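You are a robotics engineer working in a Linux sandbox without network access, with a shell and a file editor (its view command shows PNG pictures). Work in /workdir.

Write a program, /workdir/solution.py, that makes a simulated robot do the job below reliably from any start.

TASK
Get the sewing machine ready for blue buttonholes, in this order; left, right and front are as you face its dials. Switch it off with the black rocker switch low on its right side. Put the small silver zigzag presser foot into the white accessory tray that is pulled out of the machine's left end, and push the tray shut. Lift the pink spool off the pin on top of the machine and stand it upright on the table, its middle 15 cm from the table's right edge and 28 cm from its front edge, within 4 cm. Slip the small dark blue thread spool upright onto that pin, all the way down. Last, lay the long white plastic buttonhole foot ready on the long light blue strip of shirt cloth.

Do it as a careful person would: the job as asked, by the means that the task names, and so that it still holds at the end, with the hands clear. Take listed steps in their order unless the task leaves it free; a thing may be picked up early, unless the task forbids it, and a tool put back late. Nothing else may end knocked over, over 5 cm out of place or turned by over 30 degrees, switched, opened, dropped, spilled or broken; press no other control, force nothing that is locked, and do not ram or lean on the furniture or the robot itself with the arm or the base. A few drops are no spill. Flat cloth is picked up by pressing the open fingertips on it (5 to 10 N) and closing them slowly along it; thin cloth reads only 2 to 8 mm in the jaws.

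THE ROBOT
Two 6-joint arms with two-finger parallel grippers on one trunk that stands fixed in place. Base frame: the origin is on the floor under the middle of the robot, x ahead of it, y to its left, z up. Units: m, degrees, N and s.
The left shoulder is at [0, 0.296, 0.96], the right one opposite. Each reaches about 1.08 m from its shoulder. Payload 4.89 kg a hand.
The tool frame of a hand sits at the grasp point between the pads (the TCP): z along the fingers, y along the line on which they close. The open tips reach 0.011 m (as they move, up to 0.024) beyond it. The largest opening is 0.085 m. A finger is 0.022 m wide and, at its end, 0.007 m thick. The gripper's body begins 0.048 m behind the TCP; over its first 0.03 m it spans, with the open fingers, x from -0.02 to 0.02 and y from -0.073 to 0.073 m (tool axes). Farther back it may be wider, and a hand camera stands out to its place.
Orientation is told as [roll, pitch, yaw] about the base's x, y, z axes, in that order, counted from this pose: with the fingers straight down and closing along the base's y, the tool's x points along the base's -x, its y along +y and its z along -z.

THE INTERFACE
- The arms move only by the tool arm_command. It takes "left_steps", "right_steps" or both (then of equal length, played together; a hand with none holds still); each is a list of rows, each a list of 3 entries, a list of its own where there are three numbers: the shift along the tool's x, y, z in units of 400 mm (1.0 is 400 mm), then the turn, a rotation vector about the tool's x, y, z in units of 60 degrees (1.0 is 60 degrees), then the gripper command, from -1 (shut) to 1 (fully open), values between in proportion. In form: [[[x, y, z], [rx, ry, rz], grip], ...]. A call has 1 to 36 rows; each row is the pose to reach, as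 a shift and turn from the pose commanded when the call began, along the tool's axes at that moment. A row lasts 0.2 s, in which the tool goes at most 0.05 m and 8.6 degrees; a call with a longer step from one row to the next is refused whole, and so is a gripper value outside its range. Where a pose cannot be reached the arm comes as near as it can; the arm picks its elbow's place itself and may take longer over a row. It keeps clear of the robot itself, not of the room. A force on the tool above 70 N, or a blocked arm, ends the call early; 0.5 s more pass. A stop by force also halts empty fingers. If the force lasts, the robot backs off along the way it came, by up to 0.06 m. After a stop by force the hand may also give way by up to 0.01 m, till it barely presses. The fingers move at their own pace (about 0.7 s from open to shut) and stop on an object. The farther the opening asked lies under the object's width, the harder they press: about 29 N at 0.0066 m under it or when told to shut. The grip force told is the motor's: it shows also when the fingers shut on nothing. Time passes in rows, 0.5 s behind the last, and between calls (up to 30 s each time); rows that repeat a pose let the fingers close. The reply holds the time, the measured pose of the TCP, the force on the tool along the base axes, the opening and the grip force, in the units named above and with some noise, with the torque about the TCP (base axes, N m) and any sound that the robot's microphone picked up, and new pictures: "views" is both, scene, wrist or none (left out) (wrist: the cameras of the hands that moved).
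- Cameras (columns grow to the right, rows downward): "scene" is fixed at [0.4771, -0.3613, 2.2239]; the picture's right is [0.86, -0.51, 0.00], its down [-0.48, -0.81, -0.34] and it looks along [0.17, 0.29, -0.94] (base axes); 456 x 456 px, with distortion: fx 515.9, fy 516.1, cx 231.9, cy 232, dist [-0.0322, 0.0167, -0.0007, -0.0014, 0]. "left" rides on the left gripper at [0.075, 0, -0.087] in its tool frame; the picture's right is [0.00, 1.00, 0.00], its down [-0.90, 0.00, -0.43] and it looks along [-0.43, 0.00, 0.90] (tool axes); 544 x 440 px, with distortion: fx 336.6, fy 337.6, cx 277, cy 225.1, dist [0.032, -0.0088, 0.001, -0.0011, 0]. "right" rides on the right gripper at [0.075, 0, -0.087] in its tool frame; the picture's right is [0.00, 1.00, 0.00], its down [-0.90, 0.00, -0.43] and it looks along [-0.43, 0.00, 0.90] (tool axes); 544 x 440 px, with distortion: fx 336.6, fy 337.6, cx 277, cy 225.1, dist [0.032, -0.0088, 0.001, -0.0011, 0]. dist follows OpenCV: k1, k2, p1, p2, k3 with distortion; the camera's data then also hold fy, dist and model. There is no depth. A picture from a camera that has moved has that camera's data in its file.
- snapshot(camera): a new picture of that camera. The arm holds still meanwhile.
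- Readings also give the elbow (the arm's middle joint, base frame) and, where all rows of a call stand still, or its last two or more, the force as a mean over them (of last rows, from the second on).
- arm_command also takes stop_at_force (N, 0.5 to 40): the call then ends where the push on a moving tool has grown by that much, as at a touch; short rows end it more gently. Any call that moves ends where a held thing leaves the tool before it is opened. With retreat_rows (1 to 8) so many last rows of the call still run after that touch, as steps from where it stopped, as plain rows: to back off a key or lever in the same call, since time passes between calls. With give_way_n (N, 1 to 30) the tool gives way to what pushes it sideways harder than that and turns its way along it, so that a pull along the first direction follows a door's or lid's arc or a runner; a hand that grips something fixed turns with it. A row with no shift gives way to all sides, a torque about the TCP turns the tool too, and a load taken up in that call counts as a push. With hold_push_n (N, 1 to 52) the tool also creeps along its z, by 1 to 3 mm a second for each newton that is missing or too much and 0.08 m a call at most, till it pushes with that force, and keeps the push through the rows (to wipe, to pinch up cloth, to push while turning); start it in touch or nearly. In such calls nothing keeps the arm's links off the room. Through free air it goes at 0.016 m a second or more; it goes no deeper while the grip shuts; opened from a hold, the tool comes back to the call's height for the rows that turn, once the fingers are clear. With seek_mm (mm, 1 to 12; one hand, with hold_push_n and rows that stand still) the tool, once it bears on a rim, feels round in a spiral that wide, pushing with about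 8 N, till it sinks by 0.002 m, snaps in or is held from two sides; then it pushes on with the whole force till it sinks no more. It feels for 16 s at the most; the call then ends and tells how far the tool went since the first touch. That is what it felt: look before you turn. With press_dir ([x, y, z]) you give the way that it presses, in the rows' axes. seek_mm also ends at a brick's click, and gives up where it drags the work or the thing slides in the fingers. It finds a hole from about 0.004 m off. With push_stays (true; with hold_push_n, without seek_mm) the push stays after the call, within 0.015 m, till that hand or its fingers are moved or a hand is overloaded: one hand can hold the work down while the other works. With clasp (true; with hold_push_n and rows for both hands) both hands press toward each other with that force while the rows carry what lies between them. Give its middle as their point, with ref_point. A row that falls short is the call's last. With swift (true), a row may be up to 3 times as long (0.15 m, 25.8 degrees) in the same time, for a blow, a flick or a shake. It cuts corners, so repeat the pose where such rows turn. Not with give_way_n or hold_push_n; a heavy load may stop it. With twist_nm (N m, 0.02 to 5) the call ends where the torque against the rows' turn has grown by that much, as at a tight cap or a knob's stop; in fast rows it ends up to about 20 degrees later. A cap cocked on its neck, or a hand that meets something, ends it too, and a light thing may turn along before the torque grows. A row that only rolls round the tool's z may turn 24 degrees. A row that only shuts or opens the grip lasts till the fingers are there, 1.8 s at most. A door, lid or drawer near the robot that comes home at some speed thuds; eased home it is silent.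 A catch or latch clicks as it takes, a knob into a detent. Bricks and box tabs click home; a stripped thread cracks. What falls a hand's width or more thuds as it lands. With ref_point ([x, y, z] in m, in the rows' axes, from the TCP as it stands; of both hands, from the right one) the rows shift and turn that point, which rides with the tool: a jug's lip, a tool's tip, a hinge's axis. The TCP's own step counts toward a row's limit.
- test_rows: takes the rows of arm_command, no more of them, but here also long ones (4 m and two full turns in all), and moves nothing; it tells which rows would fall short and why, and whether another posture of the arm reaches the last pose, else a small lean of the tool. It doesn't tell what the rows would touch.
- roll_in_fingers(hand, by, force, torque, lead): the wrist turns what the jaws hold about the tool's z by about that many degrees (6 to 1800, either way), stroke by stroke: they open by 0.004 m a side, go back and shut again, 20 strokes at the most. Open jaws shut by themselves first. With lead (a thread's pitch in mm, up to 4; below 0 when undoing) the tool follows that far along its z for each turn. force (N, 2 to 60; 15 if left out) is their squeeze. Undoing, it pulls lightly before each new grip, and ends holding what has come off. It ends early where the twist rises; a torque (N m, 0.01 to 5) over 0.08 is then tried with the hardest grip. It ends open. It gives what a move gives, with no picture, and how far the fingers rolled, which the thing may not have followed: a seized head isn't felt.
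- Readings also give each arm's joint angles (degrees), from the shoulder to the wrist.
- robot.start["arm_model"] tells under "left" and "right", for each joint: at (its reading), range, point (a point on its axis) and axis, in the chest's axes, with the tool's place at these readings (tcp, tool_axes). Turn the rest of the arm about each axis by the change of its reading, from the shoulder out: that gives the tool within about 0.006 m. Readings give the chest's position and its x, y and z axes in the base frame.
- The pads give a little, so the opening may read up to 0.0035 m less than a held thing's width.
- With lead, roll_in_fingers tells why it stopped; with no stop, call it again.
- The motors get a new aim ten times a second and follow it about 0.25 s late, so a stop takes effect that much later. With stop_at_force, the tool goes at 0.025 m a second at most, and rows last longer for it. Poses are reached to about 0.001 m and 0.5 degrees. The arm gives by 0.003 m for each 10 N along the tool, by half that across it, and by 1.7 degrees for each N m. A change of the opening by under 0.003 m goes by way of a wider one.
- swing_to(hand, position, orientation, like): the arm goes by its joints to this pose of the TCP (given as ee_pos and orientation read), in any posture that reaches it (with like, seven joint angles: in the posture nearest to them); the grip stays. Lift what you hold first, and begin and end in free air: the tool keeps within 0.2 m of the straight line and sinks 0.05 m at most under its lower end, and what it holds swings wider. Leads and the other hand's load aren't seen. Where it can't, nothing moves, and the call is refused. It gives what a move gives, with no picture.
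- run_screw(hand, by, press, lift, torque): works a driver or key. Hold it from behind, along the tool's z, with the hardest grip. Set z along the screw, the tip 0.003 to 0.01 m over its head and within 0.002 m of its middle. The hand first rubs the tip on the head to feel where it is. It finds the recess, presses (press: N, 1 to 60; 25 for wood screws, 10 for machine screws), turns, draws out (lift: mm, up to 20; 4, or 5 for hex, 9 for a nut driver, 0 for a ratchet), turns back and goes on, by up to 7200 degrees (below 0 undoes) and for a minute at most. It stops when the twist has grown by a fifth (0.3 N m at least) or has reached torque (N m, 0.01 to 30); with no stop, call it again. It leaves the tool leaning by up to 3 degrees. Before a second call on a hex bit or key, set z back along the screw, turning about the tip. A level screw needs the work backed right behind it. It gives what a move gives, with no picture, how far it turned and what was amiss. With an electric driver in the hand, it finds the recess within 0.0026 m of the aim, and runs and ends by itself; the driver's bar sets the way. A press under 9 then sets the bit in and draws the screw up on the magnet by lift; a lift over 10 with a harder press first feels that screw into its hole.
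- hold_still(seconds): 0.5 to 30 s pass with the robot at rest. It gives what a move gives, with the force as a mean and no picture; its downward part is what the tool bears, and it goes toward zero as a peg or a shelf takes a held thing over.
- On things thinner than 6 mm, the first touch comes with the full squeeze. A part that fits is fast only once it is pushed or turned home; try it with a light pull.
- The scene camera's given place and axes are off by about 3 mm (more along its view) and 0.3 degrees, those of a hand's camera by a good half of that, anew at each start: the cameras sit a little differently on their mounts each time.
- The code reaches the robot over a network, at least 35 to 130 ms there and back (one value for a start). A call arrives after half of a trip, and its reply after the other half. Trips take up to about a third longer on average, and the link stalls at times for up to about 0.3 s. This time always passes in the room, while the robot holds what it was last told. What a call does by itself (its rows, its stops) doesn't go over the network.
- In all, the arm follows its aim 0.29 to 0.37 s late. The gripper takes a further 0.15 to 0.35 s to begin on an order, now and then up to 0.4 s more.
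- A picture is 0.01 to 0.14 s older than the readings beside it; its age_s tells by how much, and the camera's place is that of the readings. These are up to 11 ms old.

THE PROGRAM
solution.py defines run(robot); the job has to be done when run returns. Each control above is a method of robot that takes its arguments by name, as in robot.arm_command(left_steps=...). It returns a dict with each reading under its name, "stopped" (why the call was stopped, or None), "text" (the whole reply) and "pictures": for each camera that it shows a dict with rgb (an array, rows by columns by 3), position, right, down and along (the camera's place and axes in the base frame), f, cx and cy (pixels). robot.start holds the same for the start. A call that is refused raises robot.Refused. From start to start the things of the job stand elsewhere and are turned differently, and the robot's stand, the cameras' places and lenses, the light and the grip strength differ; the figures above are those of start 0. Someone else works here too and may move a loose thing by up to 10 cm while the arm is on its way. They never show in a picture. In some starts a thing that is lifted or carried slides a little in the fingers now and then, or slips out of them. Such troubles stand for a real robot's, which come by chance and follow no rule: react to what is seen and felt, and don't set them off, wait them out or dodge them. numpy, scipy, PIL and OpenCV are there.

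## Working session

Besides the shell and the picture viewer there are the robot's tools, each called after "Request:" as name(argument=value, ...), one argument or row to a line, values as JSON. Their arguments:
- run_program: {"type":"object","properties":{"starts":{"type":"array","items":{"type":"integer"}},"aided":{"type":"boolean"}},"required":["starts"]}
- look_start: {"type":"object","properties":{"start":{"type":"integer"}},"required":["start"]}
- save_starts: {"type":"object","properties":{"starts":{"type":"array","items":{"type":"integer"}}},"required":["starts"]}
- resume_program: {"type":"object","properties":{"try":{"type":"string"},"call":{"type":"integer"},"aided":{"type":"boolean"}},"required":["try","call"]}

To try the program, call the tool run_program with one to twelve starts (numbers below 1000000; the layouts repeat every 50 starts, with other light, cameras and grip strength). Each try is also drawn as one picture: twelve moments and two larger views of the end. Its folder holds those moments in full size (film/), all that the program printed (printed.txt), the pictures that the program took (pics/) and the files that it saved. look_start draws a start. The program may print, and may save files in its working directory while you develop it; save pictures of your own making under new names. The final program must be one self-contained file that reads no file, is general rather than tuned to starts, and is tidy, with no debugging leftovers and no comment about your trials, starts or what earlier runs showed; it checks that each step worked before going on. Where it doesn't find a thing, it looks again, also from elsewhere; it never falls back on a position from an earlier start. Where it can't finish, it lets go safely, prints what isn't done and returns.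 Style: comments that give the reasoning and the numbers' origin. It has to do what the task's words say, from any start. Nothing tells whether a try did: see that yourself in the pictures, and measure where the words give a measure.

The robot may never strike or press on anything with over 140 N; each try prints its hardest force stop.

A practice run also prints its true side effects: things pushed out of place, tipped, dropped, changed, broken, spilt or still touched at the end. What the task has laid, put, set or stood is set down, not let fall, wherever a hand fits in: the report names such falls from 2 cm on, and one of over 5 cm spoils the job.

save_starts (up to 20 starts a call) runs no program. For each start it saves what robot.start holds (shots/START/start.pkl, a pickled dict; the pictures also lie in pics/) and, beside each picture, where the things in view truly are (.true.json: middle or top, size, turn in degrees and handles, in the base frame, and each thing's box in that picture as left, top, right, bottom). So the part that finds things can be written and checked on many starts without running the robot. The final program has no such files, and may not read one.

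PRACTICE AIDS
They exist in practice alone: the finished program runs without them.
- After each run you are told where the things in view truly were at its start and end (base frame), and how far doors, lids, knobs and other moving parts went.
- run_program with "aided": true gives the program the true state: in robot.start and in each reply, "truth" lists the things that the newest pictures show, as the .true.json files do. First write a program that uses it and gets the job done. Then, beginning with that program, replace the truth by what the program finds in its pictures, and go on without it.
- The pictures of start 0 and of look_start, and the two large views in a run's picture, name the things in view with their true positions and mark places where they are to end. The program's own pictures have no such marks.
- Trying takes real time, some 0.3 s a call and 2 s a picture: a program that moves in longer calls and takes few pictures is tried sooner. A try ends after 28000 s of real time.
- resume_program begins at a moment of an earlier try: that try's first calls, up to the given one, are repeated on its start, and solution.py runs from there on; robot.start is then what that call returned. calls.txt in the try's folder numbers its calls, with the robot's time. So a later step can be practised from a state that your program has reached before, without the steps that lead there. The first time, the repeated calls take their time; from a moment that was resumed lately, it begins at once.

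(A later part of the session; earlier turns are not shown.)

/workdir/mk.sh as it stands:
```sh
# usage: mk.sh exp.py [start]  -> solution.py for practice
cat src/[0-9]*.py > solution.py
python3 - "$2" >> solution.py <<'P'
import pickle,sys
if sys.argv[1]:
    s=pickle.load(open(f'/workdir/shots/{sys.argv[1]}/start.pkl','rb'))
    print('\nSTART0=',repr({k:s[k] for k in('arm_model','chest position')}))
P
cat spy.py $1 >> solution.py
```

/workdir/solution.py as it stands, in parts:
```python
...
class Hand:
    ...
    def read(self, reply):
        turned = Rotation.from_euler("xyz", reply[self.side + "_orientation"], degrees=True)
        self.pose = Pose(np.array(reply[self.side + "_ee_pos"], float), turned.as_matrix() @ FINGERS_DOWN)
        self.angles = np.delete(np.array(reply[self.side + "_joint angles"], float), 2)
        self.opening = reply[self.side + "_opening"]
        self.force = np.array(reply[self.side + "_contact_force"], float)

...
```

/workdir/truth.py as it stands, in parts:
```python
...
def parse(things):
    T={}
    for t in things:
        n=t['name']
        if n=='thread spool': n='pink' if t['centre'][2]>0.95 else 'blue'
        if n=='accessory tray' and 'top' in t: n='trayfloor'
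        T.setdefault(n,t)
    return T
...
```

```bash
cd /workdir && bash mk.sh e0.py && python3 -c "import ast;ast.parse(open('solution.py').read())" && sed -n 420,803p src/50_job.py
```

```text
            gap = hand.gap([grip, grip.raised(0.05), before(grip)], SPOOL_OPENING, (name, "other arm"))
            if gap > 0.003:   # a millimetre of room weighs as much as 20 degrees of joint travel
                grips.append((min(gap, 0.012) - 5e-5 * hand.effort(before(grip)), grip))
        return grips

    def shut_on_spool(self, hand, name, held, width=SPOOL_WIDTH):
        hand.open_to(0)
        if abs(hand.opening - width) > 0.005:
            raise Trouble(f"the fingers missed the {name}")
        hand.hold(name, held)
        self.room.things.pop(name, None)
        self.fallen.discard(name)

    def grip_spool(self, hand, name, spool, grip):
        """Come down round the spool and shut the fingers, if it is still there then."""
        hand.open_to(SPOOL_OPENING)
        hand.line(grip.raised(0.045))
        touched = hand.feel(grip, TOUCH, 0.005)
        there = None if touched else seek_flange(hand.picture(), spool, 0.005)
        if there is None:
            raise Trouble(f"the {name} is not between the fingers")
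        hand.settle(grip.shifted((there.p - spool.p) * [1, 1, 0]), 0.0012)
        self.shut_on_spool(hand, name, grip.inverse() @ spool)

    def take_spool(self, hand, name, spool=None):
        """Lift a spool off the table."""
        spool = spool or self.find(hand, name)
        for _ in range(TRIES):
            if lean(spool) > 45:
                spool = self.stand_up(name, spool)
                self.use(hand)
            grips = self.table_grips(hand, name, spool, self.spool_tilt)
            if not grips:
                spool = self.shift_spool(name, spool)
                self.use(hand)
                continue
            grip = max(grips, key=lambda option: option[0])[1]
            hand.open_to(WIDEST)
            hand.travel(before(grip))
            aimed, spool = spool, self.look_again(hand, name)
            if distance(spool.p, aimed.p) < 0.006 and lean(spool) < 45:
                break
        else:
            raise Trouble(f"the {name} is not where it was seen")
        self.grip_spool(hand, name, spool, grip.shifted(spool.p - aimed.p))
        hand.line(hand.aim.raised(LOW))

    def measure_held(self, hand):
        """See how the spool sits in the fingers now. Tells whether that could be made out."""
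        for _ in range(2):
            spool = fit_held_spool(hand.picture(), hand.pose @ hand.held, hand.holding)
            if spool is not None:
                hand.hold(hand.holding, hand.pose.inverse() @ spool)
                return True
            hand.line(hand.aim.raised(0.01).backed(0.01))   # another background
        return False

    def room_at(self, place):
        return self.room.gap(spool_balls(level_pose(*place, 0)), NO_LOAD)

    def spare_places(self, near):
        """Places on the bare table between the cloth and the machine where the hand that serves the pin
        can take a spool; the roomy and near ones first."""
        places = self.room.table(grid(np.arange(0.17, 0.32, 0.035), np.arange(0.08, 0.45, 0.04), TABLE_Z)).reshape(-1, 3)
        for place in sorted(places, key=lambda place: 0.1 * distance(place, near) - min(self.room_at(place), 0.07)):
            if len(self.table_grips(self.spool_hand, None, level_pose(*place, 0), self.spool_tilt)) > 2:
                yield place

    def standing_place(self, hand):
        """Where the held spool is to be stood, and the grip there. The pink goes to its own place if it can."""
        name, goal = hand.holding, self.room.table(PINK_PLACE)
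        tilt = float(np.clip(180 - lean(hand.held), SPOOL_TILTS[0], FALLEN_TILTS[-1]))

        def merit(place):
            return min(0.045, self.room_at(place)) - 0.6 * distance(place, goal)

        # Of the 4 cm that the task allows, up to 2.4 serve to leave room round the other things.
        round_goal = sorted([goal] + [place for r in (0.008, 0.016, 0.024) for place in ring(goal, r)], key=merit, reverse=True)
        groups = [round_goal[:9], round_goal[9:]] if name == PINK else []
        for group in itertools.chain(groups, ([place] for place in self.spare_places(hand.pose.p))):
            options = [(score + 0.3 * merit(place), place, grip) for place in group if self.room_at(place) > 0.002
                       for score, grip in self.table_grips(hand, name, level_pose(*place, 0), tilt)]
            if options:
                return max(options, key=lambda option: option[0])[1:]
        raise Trouble(f"there is no room to stand the {name}")

    def stand_spool(self, hand):
        """Stand the held spool on the table, and give its frame as it is seen afterwards."""
        name = hand.holding
        place, grip = self.standing_place(hand)
        if lean(hand.aim @ hand.held) > 45:
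            hand.carry_high(grip.raised(HOVER))
        else:
            hand.carry_low([grip.raised(LOW)])
        self.measure_held(hand)
        ends = (upright(hand, place, share) for share in (1, 0.7, 0.4, 0))
        end = next((end for end in ends if hand.gap([end, before(end)], SPOOL_OPENING) > 0.002), grip)
        hand.line(end.raised(0.012))
        if not hand.feel(end.raised(-0.016), TOUCH):
            raise Trouble(f"the {name} did not meet the table")
        hand.let_go(SPOOL_OPENING)
        hand.line(before(hand.aim))
        hand.open_to(WIDEST)
        self.on_table.add(name)
        self.place(name, level_pose(*place, 0))
        return self.look_again(hand, name)

    def grip_from_above(self, name, spool, grips, width):
        """Take a spool with the hand and the grip that have most room. Gives the hand, or None if none is free."""
        opening = width + SPOOL_PLAY

        def score(option):
            hand, (rank, grip) = option
            gap = hand.gap([grip, grip.backed(0.04), grip.backed(0.08)], opening, (name, "other arm"))
            return -1 if gap < 0.002 else 1 + min(gap, 0.008) - 0.0005 * rank - 1e-6 * hand.effort(grip)

        option = best(list(itertools.product((self.left, self.right), grips)), score, 0)
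        if option is None:
            return None
        hand, grip = self.use(option[0]), option[1][1]
        hand.open_to(WIDEST)
        for far in (0.08, 0.13):
            hand.travel(grip.backed(far))
            picture = hand.picture()
            seen = fit_lying_spool(picture, spool, name) if lean(spool) > 45 else seek_flange(picture, spool, 0.005)
            if seen is not None:
                break
        shift = seen and (seen(SPOOL_MIDDLE) - spool(SPOOL_MIDDLE)) * [1, 1, 0]
        if seen is None or np.linalg.norm(shift) > 0.008 or abs(seen.R[:, 2] @ spool.R[:, 2]) < 0.97:
            raise Trouble(f"the {name} is not where it was seen")
        hand.open_to(opening)
        hand.line(grip.shifted(shift).backed(0.045))
        if hand.feel(grip.shifted(shift), TOUCH, 0.004):
            raise Trouble(f"the fingers did not come down round the {name}")
        self.shut_on_spool(hand, name, grip.inverse() @ spool, width)
        return hand

    def label_up(self, name, spool):
        """A lying spool's frame with its z toward the end that bears the label, which is its top."""
        for end in sorted((spool, end_for_end(spool)), key=lambda end: end.R[0, 2]):   # the one facing the robot first
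            for hand in (self.left, self.right) if end.R[1, 2] > 0 else (self.right, self.left):
                try:
                    picture = self.use(hand).look(end(ring(SPOOL_HEIGHT * UP, SPOOL_RADIUS)), 0.19, unit(end.R[:, 2] + UP))
                except Unreachable:
                    continue
                contrast = label_contrast(picture, end)
                if contrast is not None:   # the print reads 0.14 to 0.28, the bare end 0.08 at most
                    return end if contrast > 0.11 else end_for_end(end)
        return spool

    def stand_up(self, name, spool):
        """Stand a spool that has fallen over. The hand takes it slanted along its axis, the way it would
        take it if the table were a wall."""
        for _ in range(2):
            spool = self.label_up(name, spool)
            # The fingertips stay 2 mm over the table, or pass over a foot that lies alongside.
            grips = [(rank + 4 * (up > 0.005), (spool @ spool_grip(BASE, 0, tilt)).raised(up))
                     for rank, tilt in enumerate(FALLEN_TILTS) for up in (0.0045, 0.011)]
            hand = self.grip_from_above(name, spool, grips, SPOOL_WIDTH)
            if hand is not None:
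                hand.line(hand.aim.raised(LOW))
                return self.stand_spool(hand)
            spool = self.shift_spool(name, spool)
        raise Trouble(f"there is no room to stand the {name} up")

    def shift_spool(self, name, spool):
        """Take a spool from above, as it stands or lies, to where there is room round it."""
        if lean(spool) < 45:
            point, choices = spool.p + 0.04 * UP, [(range(0, 360, 20), SPOOL_WIDTH, [0])]
        else:   # across it, where need be off its middle, or else by its ends
            along = azimuth_of(spool.R[:, 2])
            point, choices = spool(SPOOL_MIDDLE), [((along, along + 180), SPOOL_WIDTH, [0, -0.015, 0.015]),
                                                   ((along - 90, along + 90), SPOOL_HEIGHT, [0, -0.006, 0.006])]
        for azimuths, width, offsets in choices:
            grips = []
            for azimuth, off, tilt, cant in itertools.product(azimuths, offsets, (0, -15, 15, -35, 35, -55), (0, -12, 12)):
                grip = putting(vec(0, 0, 0.012), point + off * heading(azimuth), tool_axes(tilt, azimuth) @ turn("x", cant))
                grips.append(((abs(tilt) + abs(cant)) / 10 + 200 * abs(off), over_ground(grip, width, ground_under(spool))))
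            hand = self.grip_from_above(name, spool, grips, width)
            if hand is not None:
                break
        else:
            raise Trouble(f"there is no room to take the {name}")
        hand.line(hand.aim.raised(LOW))
        self.lay_aside(hand)
        return self.find(hand, name)

    def lay_aside(self, hand):
        """Set a spool that is held from above down on a spare place; a lying one with its top toward the robot."""
        name, spool = hand.holding, hand.aim @ hand.held
        height, turned = (SPOOL_RADIUS, 180 - azimuth_of(spool.R[:, 2])) if lean(spool) > 45 else (SPOOL_HEIGHT / 2, 0)
        for place, off in ((place, off) for place in self.spare_places(spool.p) for off in (0, 45, -45, 90, -90, 180)):
            end = putting(hand.held(SPOOL_MIDDLE), place + height * UP, turn("z", turned + off) @ hand.aim.R)
            if hand.gap([end, end.backed(0.08)], hand.opening + SPOOL_PLAY) > 0.005:
                break
        else:
            raise Trouble(f"there is no room to set the {name} down")
        hand.carry_low([end.raised(LOW)])
        hand.feel(end.raised(-0.012), TOUCH)
        spool = hand.pose @ hand.held
        hand.let_go(hand.opening + SPOOL_PLAY)
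        hand.line(hand.aim.backed(0.08))
        self.place(name, spool)

    def spool_on_pin(self, hand, grip):
        """The name and frame of the spool that shows on the pin, looking from above its grip."""
        hand.open_to(WIDEST)
        hand.travel(before(grip))
        for pose in (before(grip), before(grip).backed(0.03)):
            hand.line(pose)
            picture = hand.picture()
            spool = seek_flange(picture, self.room.machine.raised(PIN_SEAT_Z), 0.005)
            name = spool and spool_name(picture, spool)
            if name:
                self.room.pin_radius = SPOOL_RADIUS
                return name, spool
        self.room.pin_radius = PIN_RADIUS
        return None, None

    def take_off_machine(self, hand, name):
        """A spool that has slipped may have come down on the machine's top. Take it from there to the table."""
        machine = self.room.machine
        top = machine(grid(np.linspace(*TOP_X, 4), np.linspace(*TOP_Y, 8), PIN_SEAT_Z + SPOOL_RADIUS))
        for side in (0, -0.6) if name in self.fallen else ():
            spool = find_on_machine(hand.look(top, 0.28, machine.R @ unit(vec(-1, side, 1.2))), machine, name)
            if spool is not None:
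                self.shift_spool(name, spool)
                break

    def lift_on_pin(self, hand, name, spool, grip, height):
        """Grip the spool that is on the pin, and draw it slowly straight up."""
        self.grip_spool(hand, name, spool, grip.shifted((spool.p - self.room.machine.p) * [1, 1, 0]))
        if hand.feel(hand.aim.raised(height), 10, 0.005):
            raise Trouble(f"the {name} sticks on the pin")

    def lower_on_pin(self, hand):
        for force in (4, 8):   # rubbing on the pin may end the first push early
            above = hand.pose(hand.held.p)[2] - PIN_SEAT_Z
            if above > 0.002:
                hand.feel(hand.aim.raised(-above - 0.007), force, 0.002)
        hand.let_go(SPOOL_OPENING)
        hand.line(before(hand.aim))

    def pin_ways(self, hand, over):
        """Ways for the held spool from the table to the pose over the pin. A spool that falls tips over and
        rolls. So they lead straight up, far from the table's edges, and then close over the machine's top."""
        routes = []
        for x, y in itertools.product((-0.145, -0.18), (0.14, 0.17, 0.1, 0.06)):
            beside = 0.045 * unit(vec(x, y))
            routes.append([(x, y, TABLE_Z + LOW), (x, y, PIN_SEAT_Z + 0.012), (*beside, PIN_SEAT_Z + 0.012), (*beside, PIN_TIP_Z + 0.009)])
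        return self.free_ways(hand, routes, over)

    def stand_pink_spool(self):
        hand, grip = self.pin_grip()
        name, spool = self.spool_on_pin(hand, grip)
        if name == PINK:
            self.lift_on_pin(hand, PINK, spool, grip, PIN_TIP_Z - PIN_SEAT_Z + 0.009)
            self.room.pin_radius = PIN_RADIUS
            for way in self.pin_ways(hand, hand.aim)[:1]:
                for pose in way[-2::-1]:
                    hand.line(pose)
            self.correct_pink_spool(self.stand_spool(hand))
        else:
            self.on_table.add(PINK)
            self.take_off_machine(hand, PINK)
            self.correct_pink_spool()

    def correct_pink_spool(self, spool=None):
        """See that the pink spool stands on its place, and stand it there if it does not."""
        def placed():
            return lean(spool) < 45 and distance(spool.p, self.room.table(PINK_PLACE)) < 0.032

        hand = self.pin_grip()[0]
        spool = spool or self.find(hand, PINK)
        if lean(spool) > 45:
            spool = self.stand_up(PINK, spool)
        if PINK in self.fallen or not placed():
            self.take_spool(self.use(hand), PINK, spool)
            spool = self.stand_spool(hand)
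        if not placed():
            raise Trouble("the pink spool does not stand on its place")

    def mount_blue_spool(self):
        hand, grip = self.pin_grip()
        name, spool = self.spool_on_pin(hand, grip)
        if name is None:
            self.take_off_machine(hand, BLUE)
            self.take_spool(self.use(hand), BLUE)
            over = grip.raised(PIN_TIP_Z - PIN_SEAT_Z + 0.009)
            hand.hoist(self.pin_ways(hand, over), over)
            self.find_pin(hand)
        elif name == BLUE:   # an earlier try has dropped it there or left it short: seat it by hand
            self.lift_on_pin(hand, BLUE, spool, grip, 0.02)
        if hand.holding:
            self.lower_on_pin(hand)
            name, spool = self.spool_on_pin(hand, grip)
        if name != BLUE or spool.p[2] > PIN_SEAT_Z + 0.004:
            raise Trouble("the blue spool is not all the way down on the pin")
        self.on_table.remove(BLUE)

    def find_pin(self, hand):
        """Get the held spool's hole over the pin's tip. It has only 1.4 mm of play, and the spool can shift in
        the fingers. So it is measured there before each try, and the last millimetres are found by touch."""
        length = PIN_TIP_Z - PIN_SEAT_Z
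        for _ in range(3):
            if not self.measure_held(hand):
                raise Trouble("the blue spool is not to be made out in the fingers")
            over = upright(hand, self.room.machine([0, 0, PIN_TIP_Z + 0.005]))
            if hand.gap([over, over.raised(-length)], ignore=("pin",)) < -0.005:
                raise Trouble("the blue spool has turned too far in the fingers")
            hand.settle(over, 0.001)
            if hand.feel(over.raised(-0.017), TOUCH, 0.001):
                hand.seek_down()
            if hand.pose(hand.held.p)[2] < PIN_TIP_Z - 0.007:
                return
            hand.line(over)
        raise Trouble("the blue spool does not find the pin")

    # ----- when a step fails -----

    def rise(self, hand):
        """Take a hand that is among things up into free air."""
        if hand.gap_at(hand.angles, cruising=True) < TRAVEL_GAP:
            if not hand.holding and hand.grip == -1 and hand.opening > 0.002:
                hand.open_to(hand.opening + 0.008)
            hand.line(best([hand.aim.raised(up).backed(back) for up, back in ((0.07, 0), (0.05, 0.04), (0, 0.07), (0.03, 0))],
                           lambda pose: hand.gap([pose], ignore=("pin",))))

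    def put_down(self, hand):
        name = hand.holding
        if name in BODY:   # back to where it lay
            end = self.seen[name] @ hand.held.inverse()
            hand.travel(end.raised(HOVER))
            self.lay_foot(hand, end)
        elif hand.held.R[0, 2] > 0.3 and hand.held.R[2, 2] < 0:   # its top is toward the camera, as in spool_grip
            self.stand_spool(hand)
        else:
            self.lay_aside(hand)

    def back_off(self):
        for hand in (self.left, self.right):
            self.rise(hand)
            if hand.holding:
                self.put_down(hand)

    def attempt(self, step):
        """Carry out a step. Each try begins with free hands and a new look at how things stand."""
        for number in range(TRIES):
            try:
                if number:
                    self.back_off()
                return step()
            except Trouble as trouble:
                print(f"Trouble: {trouble}.")
                if isinstance(trouble, Slipped):   # the search for it begins under where it fell
                    self.seen[trouble.name] = level_pose(*trouble.place[:2], TABLE_Z, 0)
                    self.fallen.add(trouble.name)
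                if number == TRIES - 1:
                    raise


def run(robot):
    job = Job(robot)
    steps = [(job.survey, "finding the machine and the table"),
             (job.switch_off, "switching the machine off"),
             (job.stow_zigzag_foot, "putting the zigzag foot into the tray"),
             (job.shut_tray, "shutting the tray"),
             (job.stand_pink_spool, "standing the pink spool on the table"),
             (job.mount_blue_spool, "slipping the blue spool onto the pin"),
             (job.lay_buttonhole_foot, "laying the buttonhole foot on the strip"),
             (job.correct_pink_spool, "seeing that the pink spool still stands on its place")]
    try:
        while steps:
            job.attempt(steps[0][0])
            steps.pop(0)
    except (Trouble, robot.Refused) as trouble:
        print(f"Stopped: {trouble}. Not done: {'; '.join(what for _, what in steps)}.")
    else:
        print("All steps are done.")
    for move in (job.back_off, job.left.park, job.right.park):
        try:
            job.attempt(move)
        except (Trouble, robot.Refused) as trouble:
            print(f"A hand is not clear: {trouble}.")
```

Request:
run_program(
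  starts=[141,143,144,145,146,147,148,149,151,152,153,154],
)

```text
start 141: the program ran to its end; ended at 403 s after 196 calls; force stops 0; side effects: none; picture: runs/034_start141/film.png
truly, at the start (base frame, m): power switch middle [0.774, -0.149, 0.818], turned to 12.0 degrees (shut -12.0, open 12.0); zigzag presser foot middle [0.513, 0.206, 0.763], turned -141.0 degrees; accessory tray top [0.779, 0.212, 0.782], turned -90.0 degrees; accessory tray middle [0.771, 0.254, 0.812], slid to 0.1 (shut 0.0, open 0.1); thread spool middle [0.82, -0.076, 1.081], turned -59.0 degrees; table right end top [0.635, 0.04, 0.76], turned -90.0 degrees; thread spool middle [0.533, -0.023, 0.787], turned -137.0 degrees; spool pin top [0.82, -0.076, 1.054], turned -90.0 degrees; white buttonhole foot middle [0.559, 0.126, 0.764], turned -71.0 degrees; shirt placket strip middle [0.382, 0.065, 0.761]
truly, at the end (base frame, m): power switch middle [0.774, -0.149, 0.818], turned to -12.0 degrees (shut -12.0, open 12.0); accessory tray middle [0.771, 0.154, 0.812], slid to 0.0 (shut 0.0, open 0.1); thread spool middle [0.594, 0.019, 0.787], turned -60.0 degrees; table right end top [0.635, 0.04, 0.76], turned -90.0 degrees; thread spool middle [0.819, -0.076, 1.081], turned 151.0 degrees; spool pin top [0.82, -0.076, 1.054], turned -90.0 degrees; white buttonhole foot middle [0.384, 0.073, 0.765], turned 176.0 degrees; shirt placket strip middle [0.382, 0.065, 0.761]
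truly, parts that move: power switch turns from -12 (shut) to 12 (open) degrees: 12 at the start, -12 to 12 on the way, -12 at the end; accessory tray slides from 0 (shut) to 100 (open) mm: 100 at the start, -0 to 100 on the way, 0 at the end; reverse key slides from 0 (shut) to 3 (open) mm: -0 at the start, -0 to -0 on the way, -0 at the end; thread tension dial turns from -50 (shut) to 50 (open) degrees: -0 at the start, -0 to -0 on the way, -0 at the end; winder spindle turns from 0 (shut) to 360 (open) degrees: -0 at the start, -0 to -0 on the way, -0 at the end; bobbin winder slides from 0 (shut) to 10 (open) mm: 0 at the start, 0 to 0 on the way, 0 at the end; stitch dial turns from -100 (shut) to 100 (open) degrees: -60 at the start, -60 to -60 on the way, -60 at the end; hand wheel turns from 0 (shut) to 360 (open) degrees: 0 at the start, 0 to 0 on the way, 0 at the end
Trouble: the fingers missed the buttonhole foot.
All steps are done.

start 143: the program ran to its end; ended at 385 s after 177 calls; force stops 0; side effects: none; picture: runs/034_start143/film.png
truly, at the start (base frame, m): power switch middle [0.874, -0.149, 0.818], turned to 12.0 degrees (shut -12.0, open 12.0); zigzag presser foot middle [0.571, 0.115, 0.763], turned -16.0 degrees; accessory tray top [0.879, 0.212, 0.782], turned -90.0 degrees; accessory tray middle [0.871, 0.254, 0.812], slid to 0.1 (shut 0.0, open 0.1); thread spool middle [0.92, -0.076, 1.081], turned -59.0 degrees; table right end top [0.735, 0.04, 0.76], turned -90.0 degrees; thread spool middle [0.635, -0.059, 0.787], turned -100.0 degrees; spool pin top [0.92, -0.076, 1.054], turned -90.0 degrees; white buttonhole foot middle [0.726, 0.088, 0.764], turned -14.0 degrees; shirt placket strip middle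 [0.482, 0.065, 0.761]
truly, at the end (base frame, m): power switch middle [0.874, -0.149, 0.818], turned to -12.0 degrees (shut -12.0, open 12.0); accessory tray middle [0.871, 0.154, 0.812], slid to 0.0 (shut 0.0, open 0.1); thread spool middle [0.692, -0.011, 0.787], turned -60.0 degrees; table right end top [0.735, 0.04, 0.76], turned -90.0 degrees; thread spool middle [0.92, -0.076, 1.081], turned -160.0 degrees; spool pin top [0.92, -0.076, 1.054], turned -90.0 degrees; white buttonhole foot middle [0.481, 0.058, 0.765], turned -4.0 degrees; shirt placket strip middle [0.482, 0.065, 0.761]
truly, parts that move: power switch turns from -12 (shut) to 12 (open) degrees: 12 at the start, -12 to 12 on the way, -12 at the end; accessory tray slides from 0 (shut) to 100 (open) mm: 100 at the start, -0 to 100 on the way, 0 at the end; winder spindle turns from 0 (shut) to 360 (open) degrees: -0 at the start, -0 to -0 on the way, -0 at the end; bobbin winder slides from 0 (shut) to 10 (open) mm: 0 at the start, 0 to 0 on the way, 0 at the end; stitch dial turns from -100 (shut) to 100 (open) degrees: -60 at the start, -60 to -60 on the way, -60 at the end; thread tension dial turns from -50 (shut) to 50 (open) degrees: -0 at the start, -0 to -0 on the way, 0 at the end; hand wheel turns from 0 (shut) to 360 (open) degrees: 0 at the start, 0 to 0 on the way, 0 at the end; stitch length dial turns from -90 (shut) to 90 (open) degrees: 45 at the start, 45 to 45 on the way, 45 at the end
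All steps are done.

start 144: the program ran to its end; ended at 377 s after 180 calls; force stops 0; side effects: none; picture: runs/034_start144/film.png
truly, at the start (base frame, m): power switch middle [0.824, -0.049, 0.818], turned to 12.0 degrees (shut -12.0, open 12.0); zigzag presser foot middle [0.537, 0.233, 0.763], turned -80.0 degrees; accessory tray top [0.829, 0.312, 0.782], turned -90.0 degrees; accessory tray middle [0.821, 0.354, 0.812], slid to 0.1 (shut 0.0, open 0.1); thread spool middle [0.87, 0.024, 1.081], turned -59.0 degrees; table right end top [0.685, 0.14, 0.76], turned -90.0 degrees; thread spool middle [0.582, 0.076, 0.787], turned 86.0 degrees; spool pin top [0.87, 0.024, 1.054], turned -90.0 degrees; white buttonhole foot middle [0.616, 0.189, 0.764], turned 146.0 degrees; shirt placket strip middle [0.432, 0.165, 0.761]
truly, at the end (base frame, m): power switch middle [0.824, -0.049, 0.818], turned to -12.0 degrees (shut -12.0, open 12.0); accessory tray middle [0.821, 0.254, 0.812], slid to 0.0 (shut 0.0, open 0.1); thread spool middle [0.655, 0.109, 0.787], turned -44.0 degrees; table right end top [0.685, 0.14, 0.76], turned -90.0 degrees; thread spool middle [0.868, 0.024, 1.081], turned 11.0 degrees; spool pin top [0.87, 0.024, 1.054], turned -90.0 degrees; white buttonhole foot middle [0.434, 0.174, 0.765], turned 176.0 degrees; shirt placket strip middle [0.432, 0.165, 0.761]
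truly, parts that move: power switch turns from -12 (shut) to 12 (open) degrees: 12 at the start, -12 to 12 on the way, -12 at the end; accessory tray slides from 0 (shut) to 100 (open) mm: 100 at the start, -0 to 100 on the way, 0 at the end; thread tension dial turns from -50 (shut) to 50 (open) degrees: -0 at the start, -0 to -0 on the way, -0 at the end; winder spindle turns from 0 (shut) to 360 (open) degrees: -0 at the start, -0 to -0 on the way, -0 at the end; bobbin winder slides from 0 (shut) to 10 (open) mm: 0 at the start, 0 to 0 on the way, 0 at the end; stitch dial turns from -100 (shut) to 100 (open) degrees: -60 at the start, -60 to -60 on the way, -60 at the end; hand wheel turns from 0 (shut) to 360 (open) degrees: 0 at the start, 0 to 0 on the way, 0 at the end; stitch length dial turns from -90 (shut) to 90 (open) degrees: 45 at the start, 45 to 45 on the way, 45 at the end
All steps are done.

start 145: the program ran to its end; ended at 368 s after 178 calls; force stops 0; side effects: none; picture: runs/034_start145/film.png
truly, at the start (base frame, m): power switch middle [0.774, -0.049, 0.818], turned to 12.0 degrees (shut -12.0, open 12.0); zigzag presser foot middle [0.483, 0.316, 0.763], turned -169.0 degrees; accessory tray top [0.779, 0.312, 0.782], turned -90.0 degrees; accessory tray middle [0.771, 0.354, 0.812], slid to 0.1 (shut 0.0, open 0.1); thread spool middle [0.82, 0.024, 1.081], turned -59.0 degrees; table right end top [0.635, 0.14, 0.76], turned -90.0 degrees; thread spool middle [0.51, 0.076, 0.787], turned -160.0 degrees; white buttonhole foot middle [0.552, 0.192, 0.764], turned 103.0 degrees; shirt placket strip middle [0.382, 0.165, 0.761]; stitch dial middle [0.731, 0.004, 1.0], turned to -60.0 degrees (shut -100.0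, open 100.0); winder spindle middle [0.776, -0.006, 1.06], turned to -0.0 degrees (shut 0.0, open 360.0)
truly, at the end (base frame, m): power switch middle [0.774, -0.049, 0.818], turned to -12.0 degrees (shut -12.0, open 12.0); accessory tray middle [0.771, 0.254, 0.812], slid to 0.0 (shut 0.0, open 0.1); thread spool middle [0.591, 0.099, 0.787], turned -59.0 degrees; table right end top [0.635, 0.14, 0.76], turned -90.0 degrees; thread spool middle [0.82, 0.025, 1.081], turned 129.0 degrees; white buttonhole foot middle [0.384, 0.173, 0.765], turned 176.0 degrees; shirt placket strip middle [0.382, 0.164, 0.761]
truly, parts that move: power switch turns from -12 (shut) to 12 (open) degrees: 12 at the start, -12 to 12 on the way, -12 at the end; accessory tray slides from 0 (shut) to 100 (open) mm: 100 at the start, -0 to 100 on the way, 0 at the end; stitch dial turns from -100 (shut) to 100 (open) degrees: -60 at the start, -60 to -60 on the way, -60 at the end; winder spindle turns from 0 (shut) to 360 (open) degrees: -0 at the start, -0 to -0 on the way, -0 at the end; thread tension dial turns from -50 (shut) to 50 (open) degrees: -0 at the start, -0 to -0 on the way, -0 at the end; reverse key slides from 0 (shut) to 3 (open) mm: -0 at the start, -0 to -0 on the way, -0 at the end; start and stop key slides from 0 (shut) to 3 (open) mm: -0 at the start, -0 to -0 on the way, -0 at the end; bobbin winder slides from 0 (shut) to 10 (open) mm: 0 at the start, 0 to 0 on the way, 0 at the end
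All steps are done.

start 146: the program ran to its end; ended at 371 s after 175 calls; force stops 0; side effects: none; picture: runs/034_start146/film.png
truly, at the start (base frame, m): power switch middle [0.774, -0.049, 0.818], turned to 12.0 degrees (shut -12.0, open 12.0); zigzag presser foot middle [0.524, 0.325, 0.763], turned 147.0 degrees; accessory tray top [0.779, 0.312, 0.782], turned -90.0 degrees; accessory tray middle [0.771, 0.354, 0.812], slid to 0.1 (shut 0.0, open 0.1); thread spool middle [0.82, 0.024, 1.081], turned -59.0 degrees; table right end top [0.635, 0.14, 0.76], turned -90.0 degrees; thread spool middle [0.474, 0.042, 0.787], turned -110.0 degrees; spool pin top [0.82, 0.024, 1.054], turned -90.0 degrees; white buttonhole foot middle [0.569, 0.238, 0.764], turned 82.0 degrees; shirt placket strip middle [0.382, 0.165, 0.761]; stitch dial middle [0.731, 0.004, 1.0], turned to -60.0 degrees (shut -100.0, open 100.0)
truly, at the end (base frame, m): power switch middle [0.774, -0.049, 0.818], turned to -12.0 degrees (shut -12.0, open 12.0); accessory tray middle [0.771, 0.254, 0.812], slid to 0.0 (shut 0.0, open 0.1); thread spool middle [0.583, 0.099, 0.787], turned -59.0 degrees; table right end top [0.635, 0.14, 0.76], turned -90.0 degrees; thread spool middle [0.819, 0.024, 1.081], turned -180.0 degrees; spool pin top [0.82, 0.024, 1.054], turned -90.0 degrees; white buttonhole foot middle [0.381, 0.158, 0.765], turned -4.0 degrees; shirt placket strip middle [0.383, 0.165, 0.761]; reverse key middle [0.737, 0.225, 0.972], slid to -0.0 (shut 0.0, open 0.003)
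truly, parts that move: power switch turns from -12 (shut) to 12 (open) degrees: 12 at the start, -12 to 12 on the way, -12 at the end; accessory tray slides from 0 (shut) to 100 (open) mm: 100 at the start, -0 to 100 on the way, 0 at the end; stitch dial turns from -100 (shut) to 100 (open) degrees: -60 at the start, -60 to -60 on the way, -60 at the end; thread tension dial turns from -50 (shut) to 50 (open) degrees: -0 at the start, -0 to -0 on the way, -0 at the end; reverse key slides from 0 (shut) to 3 (open) mm: -0 at the start, -0 to -0 on the way, -0 at the end; start and stop key slides from 0 (shut) to 3 (open) mm: -0 at the start, -0 to -0 on the way, -0 at the end; winder spindle turns from 0 (shut) to 360 (open) degrees: -0 at the start, -0 to -0 on the way, -0 at the end; bobbin winder slides from 0 (shut) to 10 (open) mm: 0 at the start, 0 to 0 on the way, 0 at the end
All steps are done.

start 147: the program ran to its end; ended at 393 s after 180 calls; force stops 0; side effects: none; picture: runs/034_start147/film.png
truly, at the start (base frame, m): zigzag presser foot middle [0.424, 0.187, 0.763], turned -117.0 degrees; accessory tray middle [0.721, 0.204, 0.812], slid to 0.1 (shut 0.0, open 0.1); thread spool middle [0.77, -0.126, 1.081], turned -59.0 degrees; table right end top [0.585, -0.01, 0.76], turned -90.0 degrees; thread spool middle [0.44, -0.063, 0.787], turned 96.0 degrees; spool pin top [0.77, -0.126, 1.054], turned -90.0 degrees; white buttonhole foot middle [0.534, 0.117, 0.764], turned 104.0 degrees; shirt placket strip middle [0.332, 0.015, 0.761]; reverse key middle [0.687, 0.075, 0.972], slid to -0.0 (shut 0.0, open 0.003); thread tension dial middle [0.684, 0.013, 1.008], turned to -0.0 degrees (shut -50.0, open 50.0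); start and stop key middle [0.687, 0.075, 0.946], slid to -0.0 (shut 0.0, open 0.003); winder spindle middle [0.726, -0.156, 1.06], turned to -0.0 degrees (shut 0.0, open 360.0); bobbin winder middle [0.726, -0.149, 1.056], slid to 0.0 (shut 0.0, open 0.01)
truly, at the end (base frame, m): power switch middle [0.724, -0.199, 0.818], turned to -12.0 degrees (shut -12.0, open 12.0); accessory tray middle [0.721, 0.104, 0.812], slid to 0.0 (shut 0.0, open 0.1); thread spool middle [0.532, -0.053, 0.787], turned -60.0 degrees; table right end top [0.585, -0.01, 0.76], turned -90.0 degrees; thread spool middle [0.769, -0.126, 1.081], turned 26.0 degrees; spool pin top [0.77, -0.126, 1.054], turned -90.0 degrees; white buttonhole foot middle [0.329, 0.006, 0.765], turned -4.0 degrees; shirt placket strip middle [0.332, 0.015, 0.761]; winder spindle middle [0.726, -0.156, 1.06], turned to -0.0 degrees (shut 0.0, open 360.0); stitch dial middle [0.681, -0.146, 1.0], turned to -60.0 degrees (shut -100.0, open 100.0); bobbin winder middle [0.726, -0.149, 1.056], slid to 0.0 (shut 0.0, open 0.01); hand wheel middle [0.747, -0.209, 0.998], turned to 0.0 degrees (shut 0.0, open 360.0)
truly, parts that move: accessory tray slides from 0 (shut) to 100 (open) mm: 100 at the start, -0 to 100 on the way, 0 at the end; reverse key slides from 0 (shut) to 3 (open) mm: -0 at the start, -0 to -0 on the way, -0 at the end; thread tension dial turns from -50 (shut) to 50 (open) degrees: -0 at the start, -0 to -0 on the way, -0 at the end; start and stop key slides from 0 (shut) to 3 (open) mm: -0 at the start, -0 to -0 on the way, -0 at the end; winder spindle turns from 0 (shut) to 360 (open) degrees: -0 at the start, -0 to -0 on the way, -0 at the end; bobbin winder slides from 0 (shut)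 to 10 (open) mm: 0 at the start, 0 to 0 on the way, 0 at the end; stitch dial turns from -100 (shut) to 100 (open) degrees: -60 at the start, -60 to -60 on the way, -60 at the end; hand wheel turns from 0 (shut) to 360 (open) degrees: 0 at the start, 0 to 0 on the way, 0 at the end
All steps are done.

start 148: the program ran to its end; ended at 420 s after 202 calls; force stops 0; side effects: none; picture: runs/034_start148/film.png
truly, at the start (base frame, m): power switch middle [0.774, -0.149, 0.818], turned to 12.0 degrees (shut -12.0, open 12.0); zigzag presser foot middle [0.513, 0.23, 0.763], turned -146.0 degrees; accessory tray top [0.779, 0.212, 0.782], turned -90.0 degrees; accessory tray middle [0.771, 0.254, 0.812], slid to 0.1 (shut 0.0, open 0.1); thread spool middle [0.82, -0.076, 1.081], turned -59.0 degrees; table right end top [0.635, 0.04, 0.76], turned -90.0 degrees; thread spool middle [0.477, -0.005, 0.787], turned 137.0 degrees; spool pin top [0.82, -0.076, 1.054], turned -90.0 degrees; white buttonhole foot middle [0.579, 0.146, 0.764], turned -151.0 degrees; shirt placket strip middle [0.382, 0.065, 0.761]; thread tension dial middle [0.734, 0.063, 1.008], turned to -0.0 degrees (shut -50.0, open 50.0)
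truly, at the end (base frame, m): power switch middle [0.774, -0.149, 0.818], turned to -12.0 degrees (shut -12.0, open 12.0); accessory tray middle [0.771, 0.154, 0.812], slid to 0.0 (shut 0.0, open 0.1); thread spool middle [0.584, -0.002, 0.787], turned -59.0 degrees; table right end top [0.635, 0.04, 0.76], turned -90.0 degrees; thread spool middle [0.819, -0.076, 1.081], turned 57.0 degrees; spool pin top [0.82, -0.076, 1.054], turned -90.0 degrees; white buttonhole foot middle [0.386, 0.072, 0.765], turned 176.0 degrees; shirt placket strip middle [0.382, 0.065, 0.761]
truly, parts that move: power switch turns from -12 (shut) to 12 (open) degrees: 12 at the start, -12 to 12 on the way, -12 at the end; accessory tray slides from 0 (shut) to 100 (open) mm: 100 at the start, -0 to 100 on the way, 0 at the end; thread tension dial turns from -50 (shut) to 50 (open) degrees: -0 at the start, -0 to -0 on the way, -0 at the end; reverse key slides from 0 (shut) to 3 (open) mm: -0 at the start, -0 to -0 on the way, -0 at the end; winder spindle turns from 0 (shut) to 360 (open) degrees: -0 at the start, -0 to -0 on the way, -0 at the end; bobbin winder slides from 0 (shut) to 10 (open) mm: 0 at the start, 0 to 0 on the way, 0 at the end; stitch dial turns from -100 (shut) to 100 (open) degrees: -60 at the start, -60 to -60 on the way, -60 at the end; hand wheel turns from 0 (shut) to 360 (open) degrees: 0 at the start, 0 to 0 on the way, 0 at the end
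Trouble: the zigzag foot slipped out of the fingers.
All steps are done.

start 149: the program ran to its end; ended at 377 s after 190 calls; force stops 0; side effects: none; picture: runs/034_start149/film.png
truly, at the start (base frame, m): power switch middle [0.724, -0.099, 0.818], turned to 12.0 degrees (shut -12.0, open 12.0); zigzag presser foot middle [0.42, 0.238, 0.763], turned 141.0 degrees; accessory tray top [0.729, 0.262, 0.782], turned -90.0 degrees; accessory tray middle [0.721, 0.304, 0.812], slid to 0.1 (shut 0.0, open 0.1); thread spool middle [0.77, -0.026, 1.081], turned -59.0 degrees; table right end top [0.585, 0.09, 0.76], turned -90.0 degrees; thread spool middle [0.462, 0.046, 0.787], turned -139.0 degrees; spool pin top [0.77, -0.026, 1.054], turned -90.0 degrees; white buttonhole foot middle [0.533, 0.167, 0.764], turned -5.0 degrees; shirt placket strip middle [0.332, 0.115, 0.761]; thread tension dial middle [0.684, 0.113, 1.008], turned to -0.0 degrees (shut -50.0, open 50.0); reverse key middle [0.687, 0.175, 0.972], slid to -0.0 (shut 0.0, open 0.003); stitch dial middle [0.681, -0.046, 1.0], turned to -60.0 degrees (shut -100.0, open 100.0); winder spindle middle [0.726, -0.056, 1.06], turned to -0.0 degrees (shut 0.0, open 360.0); bobbin winder middle [0.726, -0.049, 1.056], slid to 0.0 (shut 0.0, open 0.01); start and stop key middle [0.687, 0.175, 0.946], slid to -0.0 (shut 0.0, open 0.003)
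truly, at the end (base frame, m): accessory tray middle [0.721, 0.204, 0.812], slid to 0.0 (shut 0.0, open 0.1); thread spool middle [0.548, 0.043, 0.787], turned -64.0 degrees; table right end top [0.585, 0.09, 0.76], turned -90.0 degrees; thread spool middle [0.769, -0.027, 1.081], turned 155.0 degrees; spool pin top [0.77, -0.026, 1.054], turned -90.0 degrees; white buttonhole foot middle [0.331, 0.107, 0.765], turned -4.0 degrees; shirt placket strip middle [0.332, 0.115, 0.761]; reverse key middle [0.687, 0.175, 0.972], slid to -0.0 (shut 0.0, open 0.003); start and stop key middle [0.687, 0.175, 0.946], slid to -0.0 (shut 0.0, open 0.003); thread tension dial middle [0.684, 0.113, 1.008], turned to -0.0 degrees (shut -50.0, open 50.0)
truly, parts that move: power switch turns from -12 (shut) to 12 (open) degrees: 12 at the start, -12 to 12 on the way, -12 at the end; accessory tray slides from 0 (shut) to 100 (open) mm: 100 at the start, -0 to 100 on the way, 0 at the end; thread tension dial turns from -50 (shut) to 50 (open) degrees: -0 at the start, -0 to -0 on the way, -0 at the end; reverse key slides from 0 (shut) to 3 (open) mm: -0 at the start, -0 to -0 on the way, -0 at the end; stitch dial turns from -100 (shut) to 100 (open) degrees: -60 at the start, -60 to -60 on the way, -60 at the end; winder spindle turns from 0 (shut) to 360 (open) degrees: -0 at the start, -0 to -0 on the way, 0 at the end; bobbin winder slides from 0 (shut) to 10 (open) mm: 0 at the start, 0 to 0 on the way, 0 at the end; start and stop key slides from 0 (shut) to 3 (open) mm: -0 at the start, -0 to -0 on the way, -0 at the end
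Trouble: the fingers missed the zigzag foot.
All steps are done.

start 151: the program ran to its end; ended at 364 s after 177 calls; force stops 0; side effects: none; picture: runs/034_start151/film.png
truly, at the start (base frame, m): power switch middle [0.824, -0.099, 0.818], turned to 12.0 degrees (shut -12.0, open 12.0); zigzag presser foot middle [0.532, 0.269, 0.763], turned 59.0 degrees; accessory tray top [0.829, 0.262, 0.782], turned -90.0 degrees; accessory tray middle [0.821, 0.304, 0.812], slid to 0.1 (shut 0.0, open 0.1); thread spool middle [0.87, -0.026, 1.081], turned -59.0 degrees; table right end top [0.685, 0.09, 0.76], turned -90.0 degrees; thread spool middle [0.632, -0.003, 0.787], turned -144.0 degrees; spool pin top [0.87, -0.026, 1.054], turned -90.0 degrees; white buttonhole foot middle [0.62, 0.245, 0.764], turned 133.0 degrees; shirt placket strip middle [0.432, 0.115, 0.761]
truly, at the end (base frame, m): power switch middle [0.824, -0.099, 0.818], turned to -12.0 degrees (shut -12.0, open 12.0); accessory tray middle [0.821, 0.204, 0.812], slid to 0.0 (shut 0.0, open 0.1); thread spool middle [0.648, 0.074, 0.787], turned -25.0 degrees; table right end top [0.685, 0.09, 0.76], turned -90.0 degrees; thread spool middle [0.869, -0.025, 1.081], turned 151.0 degrees; spool pin top [0.87, -0.026, 1.054], turned -90.0 degrees; white buttonhole foot middle [0.435, 0.123, 0.765], turned 177.0 degrees; shirt placket strip middle [0.432, 0.115, 0.761]
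truly, parts that move: power switch turns from -12 (shut) to 12 (open) degrees: 12 at the start, -12 to 12 on the way, -12 at the end; accessory tray slides from 0 (shut) to 100 (open) mm: 100 at the start, -0 to 100 on the way, 0 at the end; winder spindle turns from 0 (shut) to 360 (open) degrees: -0 at the start, -0 to -0 on the way, -0 at the end; bobbin winder slides from 0 (shut) to 10 (open) mm: 0 at the start, 0 to 0 on the way, 0 at the end; stitch dial turns from -100 (shut) to 100 (open) degrees: -60 at the start, -60 to -60 on the way, -60 at the end; thread tension dial turns from -50 (shut) to 50 (open) degrees: -0 at the start, -0 to -0 on the way, -0 at the end; hand wheel turns from 0 (shut) to 360 (open) degrees: 0 at the start, 0 to 0 on the way, 0 at the end; stitch length dial turns from -90 (shut) to 90 (open) degrees: 45 at the start, 45 to 45 on the way, 45 at the end
All steps are done.

start 152: the program ran to its end; ended at 1366 s after 618 calls; force stops 0; side effects: spool pink tipped; spool pink was dropped, not set down; thread spool was let fall 29 cm into its place; picture: runs/034_start152/film.png
truly, at the start (base frame, m): power switch middle [0.774, -0.049, 0.818], turned to 12.0 degrees (shut -12.0, open 12.0); zigzag presser foot middle [0.495, 0.269, 0.763], turned 3.0 degrees; accessory tray top [0.779, 0.312, 0.782], turned -90.0 degrees; accessory tray middle [0.771, 0.354, 0.812], slid to 0.1 (shut 0.0, open 0.1); thread spool middle [0.82, 0.024, 1.081], turned -59.0 degrees; table right end top [0.635, 0.14, 0.76], turned -90.0 degrees; thread spool middle [0.505, 0.044, 0.787], turned -83.0 degrees; spool pin top [0.82, 0.024, 1.054], turned -90.0 degrees; white buttonhole foot middle [0.621, 0.221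, 0.764], turned 106.0 degrees; shirt placket strip middle [0.382, 0.165, 0.761]
truly, at the end (base frame, m): accessory tray middle [0.771, 0.254, 0.812], slid to 0.0 (shut 0.0, open 0.1); thread spool middle [0.939, 0.097, 0.776], turned -36.0 degrees; table right end top [0.635, 0.14, 0.76], turned -90.0 degrees; thread spool middle [0.505, 0.044, 0.787], turned -83.0 degrees; spool pin top [0.82, 0.024, 1.054], turned -90.0 degrees; white buttonhole foot middle [0.621, 0.221, 0.764], turned 106.0 degrees; shirt placket strip middle [0.382, 0.165, 0.761]
truly, parts that move: power switch turns from -12 (shut) to 12 (open) degrees: 12 at the start, -12 to 12 on the way, -12 at the end; accessory tray slides from 0 (shut) to 100 (open) mm: 100 at the start, -0 to 100 on the way, 0 at the end; thread tension dial turns from -50 (shut) to 50 (open) degrees: -0 at the start, -0 to -0 on the way, -0 at the end; reverse key slides from 0 (shut) to 3 (open) mm: -0 at the start, -0 to -0 on the way, -0 at the end; start and stop key slides from 0 (shut) to 3 (open) mm: -0 at the start, -0 to -0 on the way, -0 at the end; winder spindle turns from 0 (shut) to 360 (open) degrees: -0 at the start, -0 to -0 on the way, -0 at the end; bobbin winder slides from 0 (shut) to 10 (open) mm: 0 at the start, 0 to 0 on the way, 0 at the end; stitch dial turns from -100 (shut) to 100 (open) degrees: -60 at the start, -60 to -60 on the way, -60 at the end
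Trouble: the pink spool slipped out of the fingers.
Trouble: the pink spool is nowhere to be seen on the table.
Trouble: the pink spool is nowhere to be seen on the table.
Trouble: the pink spool is nowhere to be seen on the table.
Trouble: the pink spool is nowhere to be seen on the table.
Trouble: the pink spool is nowhere to be seen on the table.
Trouble: the pink spool is nowhere to be seen on the table.
Trouble: the pink spool is nowhere to be seen on the table.
Stopped: the pink spool is nowhere to be seen on the table. Not done: standing the pink spool on the table; slipping the blue spool onto the pin; laying the buttonhole foot on the strip; seeing that t

start 153: the program ran to its end; ended at 409 s after 188 calls; force stops 0; side effects: none; picture: runs/034_start153/film.png
truly, at the start (base frame, m): power switch middle [0.874, 0.051, 0.818], turned to 12.0 degrees (shut -12.0, open 12.0); zigzag presser foot middle [0.611, 0.359, 0.763], turned 163.0 degrees; accessory tray top [0.879, 0.412, 0.782], turned -90.0 degrees; accessory tray middle [0.871, 0.454, 0.812], slid to 0.1 (shut 0.0, open 0.1); thread spool middle [0.92, 0.124, 1.081], turned -59.0 degrees; table right end top [0.735, 0.24, 0.76], turned -90.0 degrees; thread spool middle [0.602, 0.184, 0.787], turned 48.0 degrees; spool pin top [0.92, 0.124, 1.054], turned -90.0 degrees; white buttonhole foot middle [0.692, 0.305, 0.764], turned 14.0 degrees; shirt placket strip middle [0.482, 0.265, 0.761]
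truly, at the end (base frame, m): power switch middle [0.874, 0.051, 0.818], turned to -12.0 degrees (shut -12.0, open 12.0); accessory tray middle [0.871, 0.354, 0.812], slid to 0.0 (shut 0.0, open 0.1); thread spool middle [0.696, 0.19, 0.787], turned -58.0 degrees; table right end top [0.735, 0.24, 0.76], turned -90.0 degrees; thread spool middle [0.92, 0.124, 1.081], turned -23.0 degrees; spool pin top [0.92, 0.124, 1.054], turned -90.0 degrees; white buttonhole foot middle [0.481, 0.255, 0.765], turned -3.0 degrees; shirt placket strip middle [0.482, 0.265, 0.761]
truly, parts that move: power switch turns from -12 (shut) to 12 (open) degrees: 12 at the start, -12 to 12 on the way, -12 at the end; accessory tray slides from 0 (shut) to 100 (open) mm: 100 at the start, -0 to 100 on the way, 0 at the end; winder spindle turns from 0 (shut) to 360 (open) degrees: -0 at the start, -0 to -0 on the way, 0 at the end; bobbin winder slides from 0 (shut) to 10 (open) mm: 0 at the start, 0 to 0 on the way, 0 at the end; stitch dial turns from -100 (shut) to 100 (open) degrees: -60 at the start, -60 to -60 on the way, -60 at the end; thread tension dial turns from -50 (shut) to 50 (open) degrees: -0 at the start, -0 to -0 on the way, -0 at the end; hand wheel turns from 0 (shut) to 360 (open) degrees: 0 at the start, 0 to 0 on the way, 0 at the end; stitch length dial turns from -90 (shut) to 90 (open) degrees: 45 at the start, 45 to 45 on the way, 45 at the end
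Trouble: the fingers missed the zigzag foot.
All steps are done.

start 154: the program ran to its end; ended at 359 s after 172 calls; force stops 0; side effects: none; picture: runs/034_start154/film.png
truly, at the start (base frame, m): power switch middle [0.774, -0.099, 0.818], turned to 12.0 degrees (shut -12.0, open 12.0); zigzag presser foot middle [0.469, 0.261, 0.763], turned 127.0 degrees; accessory tray top [0.779, 0.262, 0.782], turned -90.0 degrees; accessory tray middle [0.771, 0.304, 0.812], slid to 0.1 (shut 0.0, open 0.1); thread spool middle [0.82, -0.026, 1.081], turned -59.0 degrees; table right end top [0.635, 0.09, 0.76], turned -90.0 degrees; thread spool middle [0.535, 0.048, 0.787], turned -60.0 degrees; spool pin top [0.82, -0.026, 1.054], turned -90.0 degrees; white buttonhole foot middle [0.61, 0.138, 0.764], turned 129.0 degrees; shirt placket strip middle [0.382, 0.115, 0.761]; reverse key middle [0.737, 0.175, 0.972], slid to -0.0 (shut 0.0, open 0.003); thread tension dial middle [0.734, 0.113, 1.008], turned to -0.0 degrees (shut -50.0, open 50.0); stitch dial middle [0.731, -0.046, 1.0], turned to -60.0 degrees (shut -100.0, open 100.0); winder spindle middle [0.776, -0.056, 1.06], turned to -0.0 degrees (shut 0.0, open 360.0); bobbin winder middle [0.776, -0.049, 1.056], slid to 0.0 (shut 0.0, open 0.01)
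truly, at the end (base frame, m): power switch middle [0.774, -0.099, 0.818], turned to -12.0 degrees (shut -12.0, open 12.0); accessory tray middle [0.771, 0.204, 0.812], slid to 0.0 (shut 0.0, open 0.1); thread spool middle [0.606, 0.037, 0.787], turned -24.0 degrees; table right end top [0.635, 0.09, 0.76], turned -90.0 degrees; thread spool middle [0.82, -0.025, 1.081], turned -105.0 degrees; spool pin top [0.82, -0.026, 1.054], turned -90.0 degrees; white buttonhole foot middle [0.386, 0.124, 0.765], turned 176.0 degrees; shirt placket strip middle [0.382, 0.115, 0.761]
truly, parts that move: power switch turns from -12 (shut) to 12 (open) degrees: 12 at the start, -12 to 12 on the way, -12 at the end; accessory tray slides from 0 (shut) to 100 (open) mm: 100 at the start, -0 to 100 on the way, 0 at the end; reverse key slides from 0 (shut) to 3 (open) mm: -0 at the start, -0 to -0 on the way, -0 at the end; thread tension dial turns from -50 (shut) to 50 (open) degrees: -0 at the start, -0 to -0 on the way, -0 at the end; stitch dial turns from -100 (shut) to 100 (open) degrees: -60 at the start, -60 to -60 on the way, -60 at the end; winder spindle turns from 0 (shut) to 360 (open) degrees: -0 at the start, -0 to -0 on the way, -0 at the end; bobbin winder slides from 0 (shut) to 10 (open) mm: 0 at the start, 0 to 0 on the way, 0 at the end; hand wheel turns from 0 (shut) to 360 (open) degrees: 0 at the start, 0 to 0 on the way, 0 at the end
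All steps are done.
```

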